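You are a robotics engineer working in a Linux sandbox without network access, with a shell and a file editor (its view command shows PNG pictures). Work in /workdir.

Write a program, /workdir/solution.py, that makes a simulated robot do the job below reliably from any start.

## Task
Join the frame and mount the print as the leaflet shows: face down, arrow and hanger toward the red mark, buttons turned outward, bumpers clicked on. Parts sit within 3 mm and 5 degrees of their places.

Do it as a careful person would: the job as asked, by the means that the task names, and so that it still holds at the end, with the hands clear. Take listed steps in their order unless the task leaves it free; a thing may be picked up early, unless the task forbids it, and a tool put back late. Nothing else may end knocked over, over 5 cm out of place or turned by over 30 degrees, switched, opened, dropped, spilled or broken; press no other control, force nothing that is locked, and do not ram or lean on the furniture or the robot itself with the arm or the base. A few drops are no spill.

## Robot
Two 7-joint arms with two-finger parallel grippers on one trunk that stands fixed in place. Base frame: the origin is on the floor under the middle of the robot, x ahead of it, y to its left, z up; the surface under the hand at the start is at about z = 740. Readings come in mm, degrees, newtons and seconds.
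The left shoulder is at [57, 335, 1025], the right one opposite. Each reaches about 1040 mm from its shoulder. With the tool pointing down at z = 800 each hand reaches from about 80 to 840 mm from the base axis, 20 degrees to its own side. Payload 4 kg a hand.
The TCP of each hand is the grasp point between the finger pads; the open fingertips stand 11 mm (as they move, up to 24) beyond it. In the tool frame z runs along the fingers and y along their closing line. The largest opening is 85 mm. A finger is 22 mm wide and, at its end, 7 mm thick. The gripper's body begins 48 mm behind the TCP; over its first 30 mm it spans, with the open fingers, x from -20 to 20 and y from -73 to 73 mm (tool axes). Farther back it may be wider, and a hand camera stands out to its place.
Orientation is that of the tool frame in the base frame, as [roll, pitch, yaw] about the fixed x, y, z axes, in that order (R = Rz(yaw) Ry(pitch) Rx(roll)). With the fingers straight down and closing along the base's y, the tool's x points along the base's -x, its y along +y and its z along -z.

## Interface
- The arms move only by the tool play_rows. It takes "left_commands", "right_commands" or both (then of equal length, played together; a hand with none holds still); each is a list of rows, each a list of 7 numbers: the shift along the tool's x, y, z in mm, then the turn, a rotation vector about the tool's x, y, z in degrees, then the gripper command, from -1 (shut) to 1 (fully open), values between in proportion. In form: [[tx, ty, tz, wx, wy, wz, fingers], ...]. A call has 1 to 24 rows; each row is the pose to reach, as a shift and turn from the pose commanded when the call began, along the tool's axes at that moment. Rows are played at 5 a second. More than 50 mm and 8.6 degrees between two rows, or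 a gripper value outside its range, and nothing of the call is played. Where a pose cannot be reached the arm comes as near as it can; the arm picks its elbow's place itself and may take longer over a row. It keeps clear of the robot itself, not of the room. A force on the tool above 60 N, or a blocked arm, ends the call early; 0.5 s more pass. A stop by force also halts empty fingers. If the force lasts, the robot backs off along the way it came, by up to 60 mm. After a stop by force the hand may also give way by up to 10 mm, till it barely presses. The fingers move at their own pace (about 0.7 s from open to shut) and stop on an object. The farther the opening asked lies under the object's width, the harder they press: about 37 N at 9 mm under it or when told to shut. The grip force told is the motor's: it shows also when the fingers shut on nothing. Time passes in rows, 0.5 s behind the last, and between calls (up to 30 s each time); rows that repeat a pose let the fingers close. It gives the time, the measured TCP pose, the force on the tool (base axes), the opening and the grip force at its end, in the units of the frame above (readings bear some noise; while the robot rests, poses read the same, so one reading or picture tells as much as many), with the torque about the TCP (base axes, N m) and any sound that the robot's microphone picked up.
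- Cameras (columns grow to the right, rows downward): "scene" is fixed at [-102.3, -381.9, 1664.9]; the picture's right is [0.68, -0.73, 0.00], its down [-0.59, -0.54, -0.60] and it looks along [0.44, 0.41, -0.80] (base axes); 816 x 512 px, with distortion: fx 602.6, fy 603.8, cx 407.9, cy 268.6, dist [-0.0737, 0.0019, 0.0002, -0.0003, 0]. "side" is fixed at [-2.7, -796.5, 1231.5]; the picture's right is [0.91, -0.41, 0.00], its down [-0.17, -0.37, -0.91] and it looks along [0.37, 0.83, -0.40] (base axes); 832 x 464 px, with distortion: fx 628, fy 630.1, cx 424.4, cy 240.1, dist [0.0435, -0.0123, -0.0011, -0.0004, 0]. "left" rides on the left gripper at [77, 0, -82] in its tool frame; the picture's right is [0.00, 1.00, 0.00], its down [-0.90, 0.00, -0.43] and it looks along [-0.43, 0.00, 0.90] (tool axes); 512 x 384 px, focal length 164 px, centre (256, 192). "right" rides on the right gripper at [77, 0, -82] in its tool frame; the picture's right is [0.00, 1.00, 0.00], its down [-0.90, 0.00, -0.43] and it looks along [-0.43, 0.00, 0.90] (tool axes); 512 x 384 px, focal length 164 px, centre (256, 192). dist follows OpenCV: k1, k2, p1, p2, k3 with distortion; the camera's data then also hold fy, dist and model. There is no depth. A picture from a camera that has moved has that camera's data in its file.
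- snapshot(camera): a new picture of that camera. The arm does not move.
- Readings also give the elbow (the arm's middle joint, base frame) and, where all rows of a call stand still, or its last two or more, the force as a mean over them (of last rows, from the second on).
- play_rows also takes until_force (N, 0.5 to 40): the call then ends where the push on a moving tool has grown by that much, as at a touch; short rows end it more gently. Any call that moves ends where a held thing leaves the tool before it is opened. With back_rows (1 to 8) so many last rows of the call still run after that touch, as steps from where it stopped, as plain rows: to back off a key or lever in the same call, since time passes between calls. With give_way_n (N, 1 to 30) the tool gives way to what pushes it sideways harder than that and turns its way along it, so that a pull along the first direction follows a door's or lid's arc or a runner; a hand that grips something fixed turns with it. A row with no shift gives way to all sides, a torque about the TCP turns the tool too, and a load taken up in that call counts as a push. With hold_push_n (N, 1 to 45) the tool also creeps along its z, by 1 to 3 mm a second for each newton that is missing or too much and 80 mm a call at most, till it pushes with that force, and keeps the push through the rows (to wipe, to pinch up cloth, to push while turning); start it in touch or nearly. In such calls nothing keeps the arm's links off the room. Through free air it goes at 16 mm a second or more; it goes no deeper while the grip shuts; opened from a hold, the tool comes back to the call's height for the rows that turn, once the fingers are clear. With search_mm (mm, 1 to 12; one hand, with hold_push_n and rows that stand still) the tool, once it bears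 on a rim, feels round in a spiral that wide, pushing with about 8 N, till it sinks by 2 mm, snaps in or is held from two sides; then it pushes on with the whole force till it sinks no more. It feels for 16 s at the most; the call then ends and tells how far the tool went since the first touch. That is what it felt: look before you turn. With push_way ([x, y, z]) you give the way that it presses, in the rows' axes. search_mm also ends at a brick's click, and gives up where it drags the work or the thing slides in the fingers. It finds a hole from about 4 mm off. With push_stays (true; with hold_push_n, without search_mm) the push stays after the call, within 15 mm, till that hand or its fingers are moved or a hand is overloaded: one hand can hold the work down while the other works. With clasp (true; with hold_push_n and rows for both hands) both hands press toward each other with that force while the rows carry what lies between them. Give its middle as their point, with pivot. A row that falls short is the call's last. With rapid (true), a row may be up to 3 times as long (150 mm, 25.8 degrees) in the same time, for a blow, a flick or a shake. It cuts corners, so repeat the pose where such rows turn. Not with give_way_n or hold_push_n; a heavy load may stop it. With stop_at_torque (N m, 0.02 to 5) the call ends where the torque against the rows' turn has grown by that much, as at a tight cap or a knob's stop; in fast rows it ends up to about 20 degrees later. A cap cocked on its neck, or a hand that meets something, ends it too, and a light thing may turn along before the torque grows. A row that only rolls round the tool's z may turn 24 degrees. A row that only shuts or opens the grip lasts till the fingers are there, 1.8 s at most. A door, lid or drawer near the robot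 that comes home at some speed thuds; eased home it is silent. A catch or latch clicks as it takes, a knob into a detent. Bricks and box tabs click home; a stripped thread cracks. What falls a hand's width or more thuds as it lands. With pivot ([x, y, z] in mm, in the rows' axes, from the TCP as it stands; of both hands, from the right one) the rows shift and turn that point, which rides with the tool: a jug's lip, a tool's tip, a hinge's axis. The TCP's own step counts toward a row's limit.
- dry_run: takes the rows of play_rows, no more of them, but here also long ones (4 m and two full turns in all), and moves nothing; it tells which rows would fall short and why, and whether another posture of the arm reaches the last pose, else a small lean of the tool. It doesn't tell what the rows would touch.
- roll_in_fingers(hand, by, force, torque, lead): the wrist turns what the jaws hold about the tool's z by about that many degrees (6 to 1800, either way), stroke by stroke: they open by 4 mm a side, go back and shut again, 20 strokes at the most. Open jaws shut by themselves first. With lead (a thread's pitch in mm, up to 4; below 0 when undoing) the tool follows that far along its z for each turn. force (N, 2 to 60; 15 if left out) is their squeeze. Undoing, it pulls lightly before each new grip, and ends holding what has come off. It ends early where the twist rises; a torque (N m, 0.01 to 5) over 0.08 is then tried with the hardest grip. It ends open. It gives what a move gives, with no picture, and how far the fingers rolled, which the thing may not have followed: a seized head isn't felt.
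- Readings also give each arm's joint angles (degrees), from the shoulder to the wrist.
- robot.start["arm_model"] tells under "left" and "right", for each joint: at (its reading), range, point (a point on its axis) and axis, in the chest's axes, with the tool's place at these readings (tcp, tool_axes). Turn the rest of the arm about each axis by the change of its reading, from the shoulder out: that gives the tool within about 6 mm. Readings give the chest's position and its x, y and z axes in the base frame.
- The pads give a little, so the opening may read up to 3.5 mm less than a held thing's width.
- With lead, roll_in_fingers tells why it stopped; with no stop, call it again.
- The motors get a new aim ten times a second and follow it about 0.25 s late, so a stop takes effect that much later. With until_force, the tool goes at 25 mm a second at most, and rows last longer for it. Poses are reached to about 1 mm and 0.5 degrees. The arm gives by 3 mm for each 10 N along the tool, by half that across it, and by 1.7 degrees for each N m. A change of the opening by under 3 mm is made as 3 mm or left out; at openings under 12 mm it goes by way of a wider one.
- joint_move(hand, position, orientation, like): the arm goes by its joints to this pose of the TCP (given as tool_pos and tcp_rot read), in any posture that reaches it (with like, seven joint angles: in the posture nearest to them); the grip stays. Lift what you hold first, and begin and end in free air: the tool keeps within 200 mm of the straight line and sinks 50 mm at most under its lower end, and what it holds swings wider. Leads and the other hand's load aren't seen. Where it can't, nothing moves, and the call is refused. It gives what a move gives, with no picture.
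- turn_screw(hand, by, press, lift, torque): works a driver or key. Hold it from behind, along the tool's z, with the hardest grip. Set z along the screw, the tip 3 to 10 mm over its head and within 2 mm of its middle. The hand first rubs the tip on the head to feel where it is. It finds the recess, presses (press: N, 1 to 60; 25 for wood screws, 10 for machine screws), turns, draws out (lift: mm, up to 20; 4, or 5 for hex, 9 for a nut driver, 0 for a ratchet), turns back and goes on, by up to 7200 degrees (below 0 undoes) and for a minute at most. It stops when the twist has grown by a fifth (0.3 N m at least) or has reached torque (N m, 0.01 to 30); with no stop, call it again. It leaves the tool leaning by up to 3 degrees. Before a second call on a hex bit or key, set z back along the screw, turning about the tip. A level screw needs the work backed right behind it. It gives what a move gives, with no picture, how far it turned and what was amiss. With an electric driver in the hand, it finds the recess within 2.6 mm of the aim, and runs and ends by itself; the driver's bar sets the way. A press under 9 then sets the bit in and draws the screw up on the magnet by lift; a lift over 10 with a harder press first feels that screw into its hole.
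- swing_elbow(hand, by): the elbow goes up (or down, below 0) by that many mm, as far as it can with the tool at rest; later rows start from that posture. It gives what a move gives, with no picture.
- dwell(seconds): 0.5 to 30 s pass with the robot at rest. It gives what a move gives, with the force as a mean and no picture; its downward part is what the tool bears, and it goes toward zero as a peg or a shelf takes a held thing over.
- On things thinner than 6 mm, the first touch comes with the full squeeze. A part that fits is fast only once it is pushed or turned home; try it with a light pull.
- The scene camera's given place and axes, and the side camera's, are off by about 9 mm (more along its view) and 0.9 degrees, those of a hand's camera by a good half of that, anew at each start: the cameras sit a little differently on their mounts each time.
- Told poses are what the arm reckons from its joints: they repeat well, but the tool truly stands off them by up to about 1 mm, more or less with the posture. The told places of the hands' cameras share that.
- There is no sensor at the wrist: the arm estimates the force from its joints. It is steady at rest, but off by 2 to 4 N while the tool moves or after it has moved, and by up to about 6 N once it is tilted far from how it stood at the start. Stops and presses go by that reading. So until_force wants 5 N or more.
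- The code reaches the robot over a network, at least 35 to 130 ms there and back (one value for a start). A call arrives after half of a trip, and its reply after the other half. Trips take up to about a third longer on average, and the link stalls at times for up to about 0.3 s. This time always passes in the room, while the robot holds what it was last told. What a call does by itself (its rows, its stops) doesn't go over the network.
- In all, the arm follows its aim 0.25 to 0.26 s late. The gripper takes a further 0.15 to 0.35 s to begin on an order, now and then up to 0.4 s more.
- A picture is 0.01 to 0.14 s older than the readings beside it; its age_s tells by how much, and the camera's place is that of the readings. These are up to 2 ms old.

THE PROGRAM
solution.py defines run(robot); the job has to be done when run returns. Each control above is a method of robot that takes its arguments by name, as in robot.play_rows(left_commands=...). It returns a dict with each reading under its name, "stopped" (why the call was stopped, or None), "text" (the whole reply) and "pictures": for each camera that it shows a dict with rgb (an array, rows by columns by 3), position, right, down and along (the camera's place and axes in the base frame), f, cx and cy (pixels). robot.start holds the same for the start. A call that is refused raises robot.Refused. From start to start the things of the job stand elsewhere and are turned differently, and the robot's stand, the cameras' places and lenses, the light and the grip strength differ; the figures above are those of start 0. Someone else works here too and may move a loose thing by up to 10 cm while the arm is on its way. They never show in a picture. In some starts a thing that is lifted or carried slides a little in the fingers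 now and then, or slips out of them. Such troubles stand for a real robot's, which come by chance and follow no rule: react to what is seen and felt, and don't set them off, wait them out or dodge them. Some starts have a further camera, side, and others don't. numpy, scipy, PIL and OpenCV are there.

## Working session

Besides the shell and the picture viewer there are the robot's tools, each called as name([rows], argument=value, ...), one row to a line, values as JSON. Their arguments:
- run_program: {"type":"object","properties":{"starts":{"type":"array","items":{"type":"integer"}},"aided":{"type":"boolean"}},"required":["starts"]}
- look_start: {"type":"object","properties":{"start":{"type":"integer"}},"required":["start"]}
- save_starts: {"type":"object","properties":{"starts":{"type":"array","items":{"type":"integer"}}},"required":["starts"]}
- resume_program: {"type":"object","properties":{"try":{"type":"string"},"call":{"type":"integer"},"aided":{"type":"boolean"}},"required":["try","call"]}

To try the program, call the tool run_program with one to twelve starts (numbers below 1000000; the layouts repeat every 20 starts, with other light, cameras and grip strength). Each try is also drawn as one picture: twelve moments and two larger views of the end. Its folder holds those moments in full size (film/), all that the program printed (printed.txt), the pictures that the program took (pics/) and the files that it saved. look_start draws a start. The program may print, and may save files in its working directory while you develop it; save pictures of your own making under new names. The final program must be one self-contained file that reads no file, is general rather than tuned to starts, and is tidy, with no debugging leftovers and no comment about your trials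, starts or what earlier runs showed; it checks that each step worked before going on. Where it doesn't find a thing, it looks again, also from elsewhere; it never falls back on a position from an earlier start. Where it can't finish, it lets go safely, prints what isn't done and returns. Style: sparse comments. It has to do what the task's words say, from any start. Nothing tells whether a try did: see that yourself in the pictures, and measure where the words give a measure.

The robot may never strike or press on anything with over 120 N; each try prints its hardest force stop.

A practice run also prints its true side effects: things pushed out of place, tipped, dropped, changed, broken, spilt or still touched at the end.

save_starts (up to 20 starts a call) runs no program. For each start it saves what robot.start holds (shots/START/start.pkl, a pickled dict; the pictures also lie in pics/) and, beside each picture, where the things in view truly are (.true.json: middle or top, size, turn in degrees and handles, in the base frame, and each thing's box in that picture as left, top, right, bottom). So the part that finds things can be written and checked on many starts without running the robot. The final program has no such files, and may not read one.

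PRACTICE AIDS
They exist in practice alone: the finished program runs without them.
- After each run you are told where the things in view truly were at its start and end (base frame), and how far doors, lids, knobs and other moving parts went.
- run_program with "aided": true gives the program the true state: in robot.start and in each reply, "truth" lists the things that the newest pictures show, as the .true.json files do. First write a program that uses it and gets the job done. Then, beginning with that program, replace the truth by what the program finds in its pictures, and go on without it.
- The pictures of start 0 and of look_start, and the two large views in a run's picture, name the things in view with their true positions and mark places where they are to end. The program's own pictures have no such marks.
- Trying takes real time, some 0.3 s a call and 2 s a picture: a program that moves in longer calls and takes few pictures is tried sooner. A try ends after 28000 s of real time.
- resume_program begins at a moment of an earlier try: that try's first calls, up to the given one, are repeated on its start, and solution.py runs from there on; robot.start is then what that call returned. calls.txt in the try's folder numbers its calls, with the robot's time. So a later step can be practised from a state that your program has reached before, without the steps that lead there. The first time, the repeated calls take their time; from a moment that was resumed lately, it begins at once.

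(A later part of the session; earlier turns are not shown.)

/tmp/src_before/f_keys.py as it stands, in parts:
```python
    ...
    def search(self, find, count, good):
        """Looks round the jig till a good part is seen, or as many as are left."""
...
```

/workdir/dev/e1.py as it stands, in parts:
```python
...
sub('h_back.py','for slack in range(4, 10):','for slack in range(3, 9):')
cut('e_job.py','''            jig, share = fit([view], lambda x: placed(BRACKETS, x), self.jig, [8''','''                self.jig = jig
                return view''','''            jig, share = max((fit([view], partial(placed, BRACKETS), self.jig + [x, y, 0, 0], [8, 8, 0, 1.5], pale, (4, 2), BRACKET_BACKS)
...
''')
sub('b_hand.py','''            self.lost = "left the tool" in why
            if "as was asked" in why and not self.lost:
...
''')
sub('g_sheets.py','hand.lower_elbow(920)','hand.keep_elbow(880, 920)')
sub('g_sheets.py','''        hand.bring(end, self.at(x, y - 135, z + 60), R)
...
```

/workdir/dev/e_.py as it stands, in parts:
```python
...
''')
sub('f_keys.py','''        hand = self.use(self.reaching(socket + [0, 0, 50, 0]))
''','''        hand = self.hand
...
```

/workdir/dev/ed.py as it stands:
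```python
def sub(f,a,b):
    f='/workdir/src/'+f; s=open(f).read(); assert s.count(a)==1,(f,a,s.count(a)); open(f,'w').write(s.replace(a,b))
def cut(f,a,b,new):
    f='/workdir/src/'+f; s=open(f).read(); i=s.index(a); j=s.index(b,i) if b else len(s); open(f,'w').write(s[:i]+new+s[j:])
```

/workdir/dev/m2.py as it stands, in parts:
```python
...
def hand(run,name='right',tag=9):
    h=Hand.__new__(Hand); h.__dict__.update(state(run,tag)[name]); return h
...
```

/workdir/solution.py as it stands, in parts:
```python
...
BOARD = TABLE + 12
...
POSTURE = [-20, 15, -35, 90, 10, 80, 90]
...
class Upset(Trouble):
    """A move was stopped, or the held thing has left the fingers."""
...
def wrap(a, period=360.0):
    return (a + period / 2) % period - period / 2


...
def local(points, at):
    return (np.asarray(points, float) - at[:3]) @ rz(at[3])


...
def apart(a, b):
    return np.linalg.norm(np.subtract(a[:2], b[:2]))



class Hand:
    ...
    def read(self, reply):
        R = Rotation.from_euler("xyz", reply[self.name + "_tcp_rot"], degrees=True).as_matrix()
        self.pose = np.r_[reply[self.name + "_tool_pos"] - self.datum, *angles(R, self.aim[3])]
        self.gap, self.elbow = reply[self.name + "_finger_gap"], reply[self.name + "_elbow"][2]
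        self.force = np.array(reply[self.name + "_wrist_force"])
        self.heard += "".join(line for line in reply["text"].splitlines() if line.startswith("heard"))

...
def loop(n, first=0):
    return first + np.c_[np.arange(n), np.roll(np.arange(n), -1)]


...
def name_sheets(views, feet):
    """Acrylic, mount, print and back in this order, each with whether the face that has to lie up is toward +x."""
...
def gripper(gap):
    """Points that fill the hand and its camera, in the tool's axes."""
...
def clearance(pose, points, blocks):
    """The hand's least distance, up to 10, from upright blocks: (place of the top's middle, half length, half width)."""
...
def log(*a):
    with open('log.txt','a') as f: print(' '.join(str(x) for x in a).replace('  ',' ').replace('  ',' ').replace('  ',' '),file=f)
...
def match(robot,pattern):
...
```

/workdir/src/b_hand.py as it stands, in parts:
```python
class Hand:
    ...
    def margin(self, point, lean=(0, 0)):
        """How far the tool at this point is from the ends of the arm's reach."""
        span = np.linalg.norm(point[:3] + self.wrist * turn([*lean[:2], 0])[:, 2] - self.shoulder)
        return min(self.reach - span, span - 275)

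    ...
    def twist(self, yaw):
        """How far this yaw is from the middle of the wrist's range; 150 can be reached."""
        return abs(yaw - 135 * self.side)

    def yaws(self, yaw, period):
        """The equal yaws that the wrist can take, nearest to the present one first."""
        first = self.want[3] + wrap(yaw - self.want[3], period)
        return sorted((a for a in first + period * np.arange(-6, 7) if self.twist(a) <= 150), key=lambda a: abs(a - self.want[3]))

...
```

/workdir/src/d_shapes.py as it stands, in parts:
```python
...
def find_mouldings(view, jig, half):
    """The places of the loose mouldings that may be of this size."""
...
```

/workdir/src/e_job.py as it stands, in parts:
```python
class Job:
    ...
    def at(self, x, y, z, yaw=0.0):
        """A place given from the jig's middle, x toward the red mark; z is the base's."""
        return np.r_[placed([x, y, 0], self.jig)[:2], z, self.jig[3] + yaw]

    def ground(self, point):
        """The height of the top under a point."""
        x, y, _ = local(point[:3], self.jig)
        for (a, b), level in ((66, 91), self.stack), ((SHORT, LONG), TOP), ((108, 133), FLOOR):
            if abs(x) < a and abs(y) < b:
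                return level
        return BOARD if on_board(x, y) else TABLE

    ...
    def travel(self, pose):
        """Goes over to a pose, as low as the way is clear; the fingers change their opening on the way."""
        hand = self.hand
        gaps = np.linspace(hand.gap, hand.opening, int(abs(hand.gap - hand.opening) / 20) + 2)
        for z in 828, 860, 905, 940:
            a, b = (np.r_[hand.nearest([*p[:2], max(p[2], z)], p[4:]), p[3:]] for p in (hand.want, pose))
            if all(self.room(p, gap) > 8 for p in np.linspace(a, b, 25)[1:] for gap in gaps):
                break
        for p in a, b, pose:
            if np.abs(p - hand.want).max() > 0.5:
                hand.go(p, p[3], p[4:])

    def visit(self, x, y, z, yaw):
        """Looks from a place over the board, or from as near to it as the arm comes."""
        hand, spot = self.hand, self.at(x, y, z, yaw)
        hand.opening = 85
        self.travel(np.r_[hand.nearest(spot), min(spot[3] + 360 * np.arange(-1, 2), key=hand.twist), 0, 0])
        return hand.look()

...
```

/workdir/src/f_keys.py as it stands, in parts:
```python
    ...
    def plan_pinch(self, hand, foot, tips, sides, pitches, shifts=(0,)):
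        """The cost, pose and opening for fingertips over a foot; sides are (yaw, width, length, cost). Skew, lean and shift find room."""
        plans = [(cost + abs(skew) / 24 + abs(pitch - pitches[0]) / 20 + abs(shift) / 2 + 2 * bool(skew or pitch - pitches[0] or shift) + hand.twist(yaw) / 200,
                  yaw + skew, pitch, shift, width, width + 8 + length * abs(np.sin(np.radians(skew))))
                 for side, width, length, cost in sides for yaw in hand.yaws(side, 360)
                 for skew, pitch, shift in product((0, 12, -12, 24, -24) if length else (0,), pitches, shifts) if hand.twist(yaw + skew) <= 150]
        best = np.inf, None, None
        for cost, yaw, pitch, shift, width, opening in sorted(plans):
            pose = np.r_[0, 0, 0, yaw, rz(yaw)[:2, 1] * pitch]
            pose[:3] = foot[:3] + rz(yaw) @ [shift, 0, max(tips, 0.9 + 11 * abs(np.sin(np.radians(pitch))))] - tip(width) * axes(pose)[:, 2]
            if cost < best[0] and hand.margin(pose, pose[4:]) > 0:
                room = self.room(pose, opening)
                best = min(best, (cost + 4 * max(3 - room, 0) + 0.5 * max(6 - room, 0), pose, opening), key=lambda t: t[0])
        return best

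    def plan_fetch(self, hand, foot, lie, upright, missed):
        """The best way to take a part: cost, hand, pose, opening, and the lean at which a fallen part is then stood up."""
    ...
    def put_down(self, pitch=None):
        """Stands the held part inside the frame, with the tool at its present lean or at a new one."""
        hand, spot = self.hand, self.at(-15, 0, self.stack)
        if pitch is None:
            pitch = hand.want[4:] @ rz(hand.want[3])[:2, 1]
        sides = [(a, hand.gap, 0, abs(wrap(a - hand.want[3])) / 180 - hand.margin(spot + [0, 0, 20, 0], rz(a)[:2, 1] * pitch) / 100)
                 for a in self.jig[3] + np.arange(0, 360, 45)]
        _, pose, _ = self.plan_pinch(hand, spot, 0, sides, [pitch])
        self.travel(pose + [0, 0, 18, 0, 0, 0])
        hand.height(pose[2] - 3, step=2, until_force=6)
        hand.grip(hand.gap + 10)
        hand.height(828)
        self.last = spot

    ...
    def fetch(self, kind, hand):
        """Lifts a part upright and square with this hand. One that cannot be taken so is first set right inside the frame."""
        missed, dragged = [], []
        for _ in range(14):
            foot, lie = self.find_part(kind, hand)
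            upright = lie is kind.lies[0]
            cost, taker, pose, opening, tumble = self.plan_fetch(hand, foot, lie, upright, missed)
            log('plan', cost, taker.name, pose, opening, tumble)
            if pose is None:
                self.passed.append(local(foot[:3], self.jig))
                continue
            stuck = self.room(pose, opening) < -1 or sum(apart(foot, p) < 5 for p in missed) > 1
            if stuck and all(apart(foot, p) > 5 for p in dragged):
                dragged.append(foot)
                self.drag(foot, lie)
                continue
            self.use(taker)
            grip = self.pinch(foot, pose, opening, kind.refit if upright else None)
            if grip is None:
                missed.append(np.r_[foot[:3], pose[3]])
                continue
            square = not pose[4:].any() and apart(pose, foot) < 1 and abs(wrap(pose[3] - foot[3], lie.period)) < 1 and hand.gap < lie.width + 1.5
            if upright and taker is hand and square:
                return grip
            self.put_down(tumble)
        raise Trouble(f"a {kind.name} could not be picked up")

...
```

resume_program(try="066_start115", call=633, aided=true)

```text
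start 115: the program ran to its end; ended at 1118 s after 119 calls; force stops 0; side effects: none; picture: runs/068_start115/film.png
truly, at the start (base frame, mm): long moulding middle [569.0, -258.0, 760.0], turned 77.0 degrees; long moulding middle [355.0, -200.0, 761.0], turned -90.0 degrees; short moulding middle [408.0, -148.0, 761.0], turned 91.0 degrees; short moulding middle [269.0, -289.0, 761.0], turned 65.0 degrees; butterfly key middle [331.0, 259.0, 758.0], turned 0.0 degrees; butterfly key middle [279.0, 186.0, 758.0], turned -25.0 degrees; butterfly key middle [268.0, 16.0, 758.0], turned 50.0 degrees; butterfly key middle [550.0, 13.0, 758.0], turned 10.0 degrees; acrylic sheet middle [252.0, 395.0, 817.0], turned -90.0 degrees; large window mount middle [338.0, 395.0, 817.0], turned -90.0 degrees; river print middle [423.0, 395.0, 817.0], turned 90.0 degrees; buttoned back middle [508.0, 395.0, 817.0], turned -90.0 degrees; wall bumper middle [260.0, 155.0, 757.0], turned 27.0 degrees; wall bumper middle [264.0, 91.0, 757.0], turned 163.0 degrees; upper right frame button middle [504.0, 353.0, 871.0], turned to -0.0 degrees (shut 90.0, open 0.0); right frame button middle [505.0, 316.0, 815.0], turned to -0.0 degrees (shut 90.0, open 0.0)
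truly, at the end (base frame, mm): long moulding middle [341.0, 99.0, 771.0], turned -90.0 degrees; long moulding middle [495.0, 100.0, 771.0], turned 90.0 degrees; short moulding middle [418.0, 202.0, 771.0], turned -180.0 degrees; short moulding middle [418.0, -2.0, 771.0], turned 0.0 degrees; butterfly key middle [499.0, -7.0, 775.0], turned 46.0 degrees; butterfly key middle [337.0, 205.0, 775.0], turned 46.0 degrees; butterfly key middle [499.0, 206.0, 775.0], turned 135.0 degrees; butterfly key middle [337.0, -6.0, 775.0], turned 138.0 degrees; acrylic sheet middle [417.0, 101.0, 768.0], turned -90.0 degrees; large window mount middle [417.0, 101.0, 770.0], turned -90.0 degrees; river print middle [417.0, 101.0, 771.0], turned -90.0 degrees; buttoned back middle [507.0, 395.0, 817.0], turned -90.0 degrees; wall bumper middle [260.0, 155.0, 757.0], turned 27.0 degrees; wall bumper middle [264.0, 91.0, 757.0], turned 163.0 degrees; upper left frame button middle [503.0, 433.0, 871.0], turned to -0.0 degrees (shut 90.0, open 0.0); upper right frame button middle [503.0, 353.0, 871.0], turned to -0.0 degrees (shut 90.0, open 0.0)
truly, parts that move: upper right frame button turns from 90 (shut) to 0 (open) degrees: -0 at the start, -0 to -0 on the way, -0 at the end; right frame button turns from 90 (shut) to 0 (open) degrees: -0 at the start, -0 to -0 on the way, 0 at the end; upper left frame button turns from 90 (shut) to 0 (open) degrees: -0 at the start, -0 to -0 on the way, -0 at the end
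seen [-73.19 294.44 770.39] [ 0.01  0.01  1.   -0.    1.   -0.01 -1.   -0.    0.01]
river print [-74, 294, 771] 90.0 0 [770.0, 771.0]
river print [7, 283, 952] -90.0 90 [886.0, 1017.0]
edge 1.1
fallen [-73.19 294.44 2.37] [ 0.23 -0.52 -89.27] 0.9861021033555933
scoop 40.0 [ 0 -90 45] [298.07 303.15 785.56 -5.65 48.67 -12.88]
scooped 1.1
edge 1.1
edge 1.1
held sheet [ -5.45 -13.25 0.6 ] 0.8585532239882177 [456.1, 20.2, 930.298068448368, -180.3, 74.998971918557, -0.39269728735646847]
felt -0.6000000000000227
felt -0.5
arrow 412 [30.5 1.46 0. ]
```

```bash
cd /workdir/dev && cat > e74.py <<'E'
from ed import *
sub('f_keys.py','''        _, pose, _ = self.plan_pinch(hand, spot, 0, sides, [pitch])
''','''        _, pose, _ = self.plan_pinch(hand, spot, 0, sides, [pitch])
        if pose is None:
            raise Upset("the held part cannot be stood inside the frame")
''')
E
python3 e74.py; cat > final.py <<'E'
import glob,re,ast
s='\n\n\n'.join(open(f).read().strip('\n') for f in sorted(glob.glob('/workdir/src/[a-y]_*.py')))+'\n'
s='\n'.join(l for l in s.split('\n') if not re.match(r'\s*(log\(|save\(job)',l))
s=re.sub(r'\n\n\n+(    def )',r'\n\n\1',s); s=re.sub(r'\n\n\n\n+','\n\n\n',s)
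open('/workdir/solution.py','w').write(s)
t=ast.parse(s)
defs=[n.name for n in ast.walk(t) if isinstance(n,(ast.FunctionDef,ast.ClassDef))]+[x.id for n in t.body if isinstance(n,ast.Assign) for tg in n.targets for x in ast.walk(tg) if isinstance(x,ast.Name)]+[a.asname or a.name for n in t.body if isinstance(n,(ast.Import,ast.ImportFrom)) for a in n.names]
print('unused',[d for d in defs if len(re.findall(r'\b'+d+r'\b',s))<2])
for f in ast.walk(t):
    if isinstance(f,ast.FunctionDef):
        st={n.id for n in ast.walk(f) if isinstance(n,ast.Name) and isinstance(n.ctx,ast.Store)}|{a.arg for a in f.args.args}
        ld={n.id for n in ast.walk(f) if isinstance(n,ast.Name) and isinstance(n.ctx,ast.Load)}
        if st-ld-{'_','self'}: print('unused local',f.name,st-ld-{'_','self'})
L=s.split('\n'); print(len(L),'lines; long:',[(i+1,len(l)) for i,l in enumerate(L) if len(l)>140])
print([l for l in L if re.search(r'\blog\(|open\(|pickle|truth|print\(',l) and 'np.log' not in l])
E
python3 final.py; grep -n "#" ../solution.py; python3 -m pyflakes ../solution.py 2>&1 | head -3; awk 'length>140{print NR": "$0}' ../solution.py
```

```text
unused ['run']
unused local fetch {'cost'}
1644 lines; long: [(200, 143), (540, 141), (768, 150), (883, 141), (948, 153), (966, 151), (968, 141), (1060, 152), (1187, 160), (1190, 144), (1285, 145), (1300, 148), (1412, 165), (1629, 143)]
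['    def mount_print(self):', '        print(f"Stopped, as {why}. Not done: {\', \'.join(name for name, _ in steps)}.")']
190:                if last or np.linalg.norm((self.pose - before)[:3]) < 2:  # the force reading is noisy: a touch has to repeat
728:# A way to lie: the outline from above and its height, the extent along x and y, the period in yaw, the fingertips' height.
1455:        hand.keep_elbow(880, 920)  # with a high elbow the wrist would flip over in the roll
python3.13: No module named pyflakes
200:         reply = self.robot.joint_move(hand=self.name, position=(self.want[:3] + self.datum).tolist(), orientation=euler.tolist(), like=POSTURE)
540:             scores = cv2.matchTemplate(np.float32(np.sum(np.multiply(plans, seen), 0) / np.maximum(np.sum(seen, 0), 1)), model, cv2.TM_CCORR)
768:     tries = [fit([view], lambda x: placed(BLADE, x), shut - [0, 0, 0, a], [2, 2, 0, 15], brass, (5, 3, 2), loop(4)[:3], 4.0) for a in (0, 30, 60, 90)]
883:         poses = (np.r_[beside(np.r_[point[:2], z, yaw], 77, 0, 0), 0, 0] for z in (823, 850, 880, 925) for yaw in hand.yaws(self.jig[3], 45))
948:                 self.sheets = [(*local(foot[:3], self.jig)[:2], turned) for foot, turned in name_sheets(views, [self.at(*r, BOARD) for r in self.racks])]
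966:         for spot in (-30, -320, 960, 90 * hand.side), (-30, -400, 920, 90 * hand.side), (60, -300, 940, 180), (-60, -280, 940, 0), (0, -180, 960, 270):
968:             yield from sorted(found, key=lambda p: abs(wrap(p[3] - goal[3])) / 20 - min(hand.margin(p + [0, 0, 45, 0]), 40) - self.ground(p))
1060:         if place is None or any(apart(p, place) < 20 and abs(local(p[:3], self.jig)[1]) > 133 + half for p in find_mouldings(views[0], self.jig, half)):
1187:         plans = [(cost + abs(skew) / 24 + abs(pitch - pitches[0]) / 20 + abs(shift) / 2 + 2 * bool(skew or pitch - pitches[0] or shift) + hand.twist(yaw) / 200,
1190:                  for skew, pitch, shift in product((0, 12, -12, 24, -24) if length else (0,), pitches, shifts) if hand.twist(yaw + skew) <= 150]
1285:             square = not pose[4:].any() and apart(pose, foot) < 1 and abs(wrap(pose[3] - foot[3], lie.period)) < 1 and hand.gap < lie.width + 1.5
1300:         way = max(np.array(CORNERS) * [0.6, 0.8], key=lambda w: hand.margin(socket + [0, 0, 30, 0], rz(socket[3])[:, :2] @ [-12 * w[1], 12 * w[0]]))
1412:             if hand.twist(pose[3]) < 140 and R[1, 2] > 0.6 and hand.margin(pose, pose[4:]) > 0 and clearance(pose, gripper(26), blocks) > (0.5 if pitch > 24 else 3):
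1629:     steps = [("finding the jig and the sheets", job.survey), ("laying the mouldings", job.lay_frame), ("pressing in the keys", job.join_frame),
```

```bash
cd /workdir/dev && cat > e75.py <<'E'
from ed import *
sub('b_hand.py','''        reply = self.robot.joint_move(hand=self.name, position=(self.want[:3] + self.datum).tolist(), orientation=euler.tolist(), like=POSTURE)
''','''        position = self.want[:3] + self.datum
        reply = self.robot.joint_move(hand=self.name, position=position.tolist(), orientation=euler.tolist(), like=POSTURE)
''')
sub('d_shapes.py','''            scores = cv2.matchTemplate(np.float32(np.sum(np.multiply(plans, seen), 0) / np.maximum(np.sum(seen, 0), 1)), model, cv2.TM_CCORR)
''','''            merged = np.sum(np.multiply(plans, seen), 0) / np.maximum(np.sum(seen, 0), 1)
            scores = cv2.matchTemplate(np.float32(merged), model, cv2.TM_CCORR)
''')
sub('d_small.py','''loop(4)[:3], 4.0) for a in (0, 30, 60, 90)]''','''loop(4)[:3], 4.0)
             for a in (0, 30, 60, 90)]''')
sub('e_job.py','''0, 0] for z in (823, 850, 880, 925) for yaw''','''0, 0]
                 for z in (823, 850, 880, 925) for yaw''')
sub('e_job.py','''                self.sheets = [(*local(foot[:3], self.jig)[:2], turned) for foot, turned in name_sheets(views, [self.at(*r, BOARD) for r in self.racks])]
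''','''                named = name_sheets(views, [self.at(*rack, BOARD) for rack in self.racks])
                self.sheets = [(*local(foot[:3], self.jig)[:2], turned) for foot, turned in named]
''')
sub('e_job.py','''        hand = self.hand
        for spot in (-30, -320, 960, 90 * hand.side), (-30, -400, 920, 90 * hand.side), (60, -300, 940, 180), (-60, -280, 940, 0), (0, -180, 960, 270):
            found = find_mouldings(self.visit(*spot), self.jig, half)
            yield from sorted(found, key=lambda p: abs(wrap(p[3] - goal[3])) / 20 - min(hand.margin(p + [0, 0, 45, 0]), 40) - self.ground(p))
''','''        def effort(place):
            return abs(wrap(place[3] - goal[3])) / 20 - min(self.hand.margin(place + [0, 0, 45, 0]), 40) - self.ground(place)

        yaw = 90 * self.hand.side
        for spot in (-30, -320, 960, yaw), (-30, -400, 920, yaw), (60, -300, 940, 180), (-60, -280, 940, 0), (0, -180, 960, 270):
            yield from sorted(find_mouldings(self.visit(*spot), self.jig, half), key=effort)
''')
sub('e_job.py','''[1]) > 133 + half for p in find_mouldings''','''[1]) > 133 + half
                                for p in find_mouldings''')
cut('f_keys.py','''        """The cost, pose and opening for fingertips''','''        best = np.inf''','''        """The cost, pose and opening for fingertips over a foot; sides are (yaw, width, length, cost)."""
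        def awkward(skew, lean, shift):
            return abs(skew) / 24 + abs(lean) / 20 + abs(shift) / 2 + 2 * bool(skew or lean or shift)

        plans = [(cost + awkward(skew, pitch - pitches[0], shift) + hand.twist(yaw) / 200,
                  yaw + skew, pitch, shift, width, width + 8 + length * abs(np.sin(np.radians(skew))))
                 for side, width, length, cost in sides for yaw in hand.yaws(side, 360)
                 for skew, pitch, shift in product((0, 12, -12, 24, -24) if length else (0,), pitches, shifts)
                 if hand.twist(yaw + skew) <= 150]
''')
sub('f_keys.py','''            square = not pose[4:].any() and apart(pose, foot) < 1 and abs(wrap(pose[3] - foot[3], lie.period)) < 1 and hand.gap < lie.width + 1.5
            if upright and taker is hand and square:''','''            square = not pose[4:].any() and apart(pose, foot) < 1 and abs(wrap(pose[3] - foot[3], lie.period)) < 1
            if upright and taker is hand and square and hand.gap < lie.width + 1.5:''')
sub('f_keys.py','''            cost, taker, pose, opening, tumble = self.plan_fetch(hand, foot, lie, upright, missed)
            log('plan', cost,''','''            _, taker, pose, opening, tumble = self.plan_fetch(hand, foot, lie, upright, missed)
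            log('plan', _,''')
sub('f_keys.py','''[0.6, 0.8], key=lambda w:''','''[0.6, 0.8],
                  key=lambda w:''')
sub('g_sheets.py','''            if hand.twist(pose[3]) < 140 and R[1, 2] > 0.6 and hand.margin(pose, pose[4:]) > 0 and clearance(pose, gripper(26), blocks) > (0.5 if pitch > 24 else 3):''','''            reachable = hand.twist(pose[3]) < 140 and R[1, 2] > 0.6 and hand.margin(pose, pose[4:]) > 0
            if reachable and clearance(pose, gripper(26), blocks) > (0.5 if pitch > 24 else 3):''')
cut('y_run.py','    steps = [','    try:','''    steps = [("finding the jig and the sheets", job.survey),
             ("laying the mouldings", job.lay_frame),
             ("pressing in the keys", job.join_frame),
             ("laying in the acrylic", partial(job.mount_sheet, 2)),
             ("laying in the mount", partial(job.mount_sheet, 2)),
             ("laying in the print", job.mount_print),
             ("laying in the back", partial(job.mount_sheet, 3)),
             ("turning the buttons", job.turn_buttons),
             ("clicking on the bumpers", job.set_bumpers)]
''')
E
python3 e75.py && python3 final.py && cd .. && python3 -c "import solution" && rm -rf __pycache__ && cp solution.py dev/final_v1.py && md5sum solution.py
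```

```text
unused ['run']
1663 lines; long: []
['    def mount_print(self):', '        print(f"Stopped, as {why}. Not done: {\', \'.join(name for name, _ in steps)}.")']
957930a629965a650fbecc3bdb9c2ef8  solution.py
```

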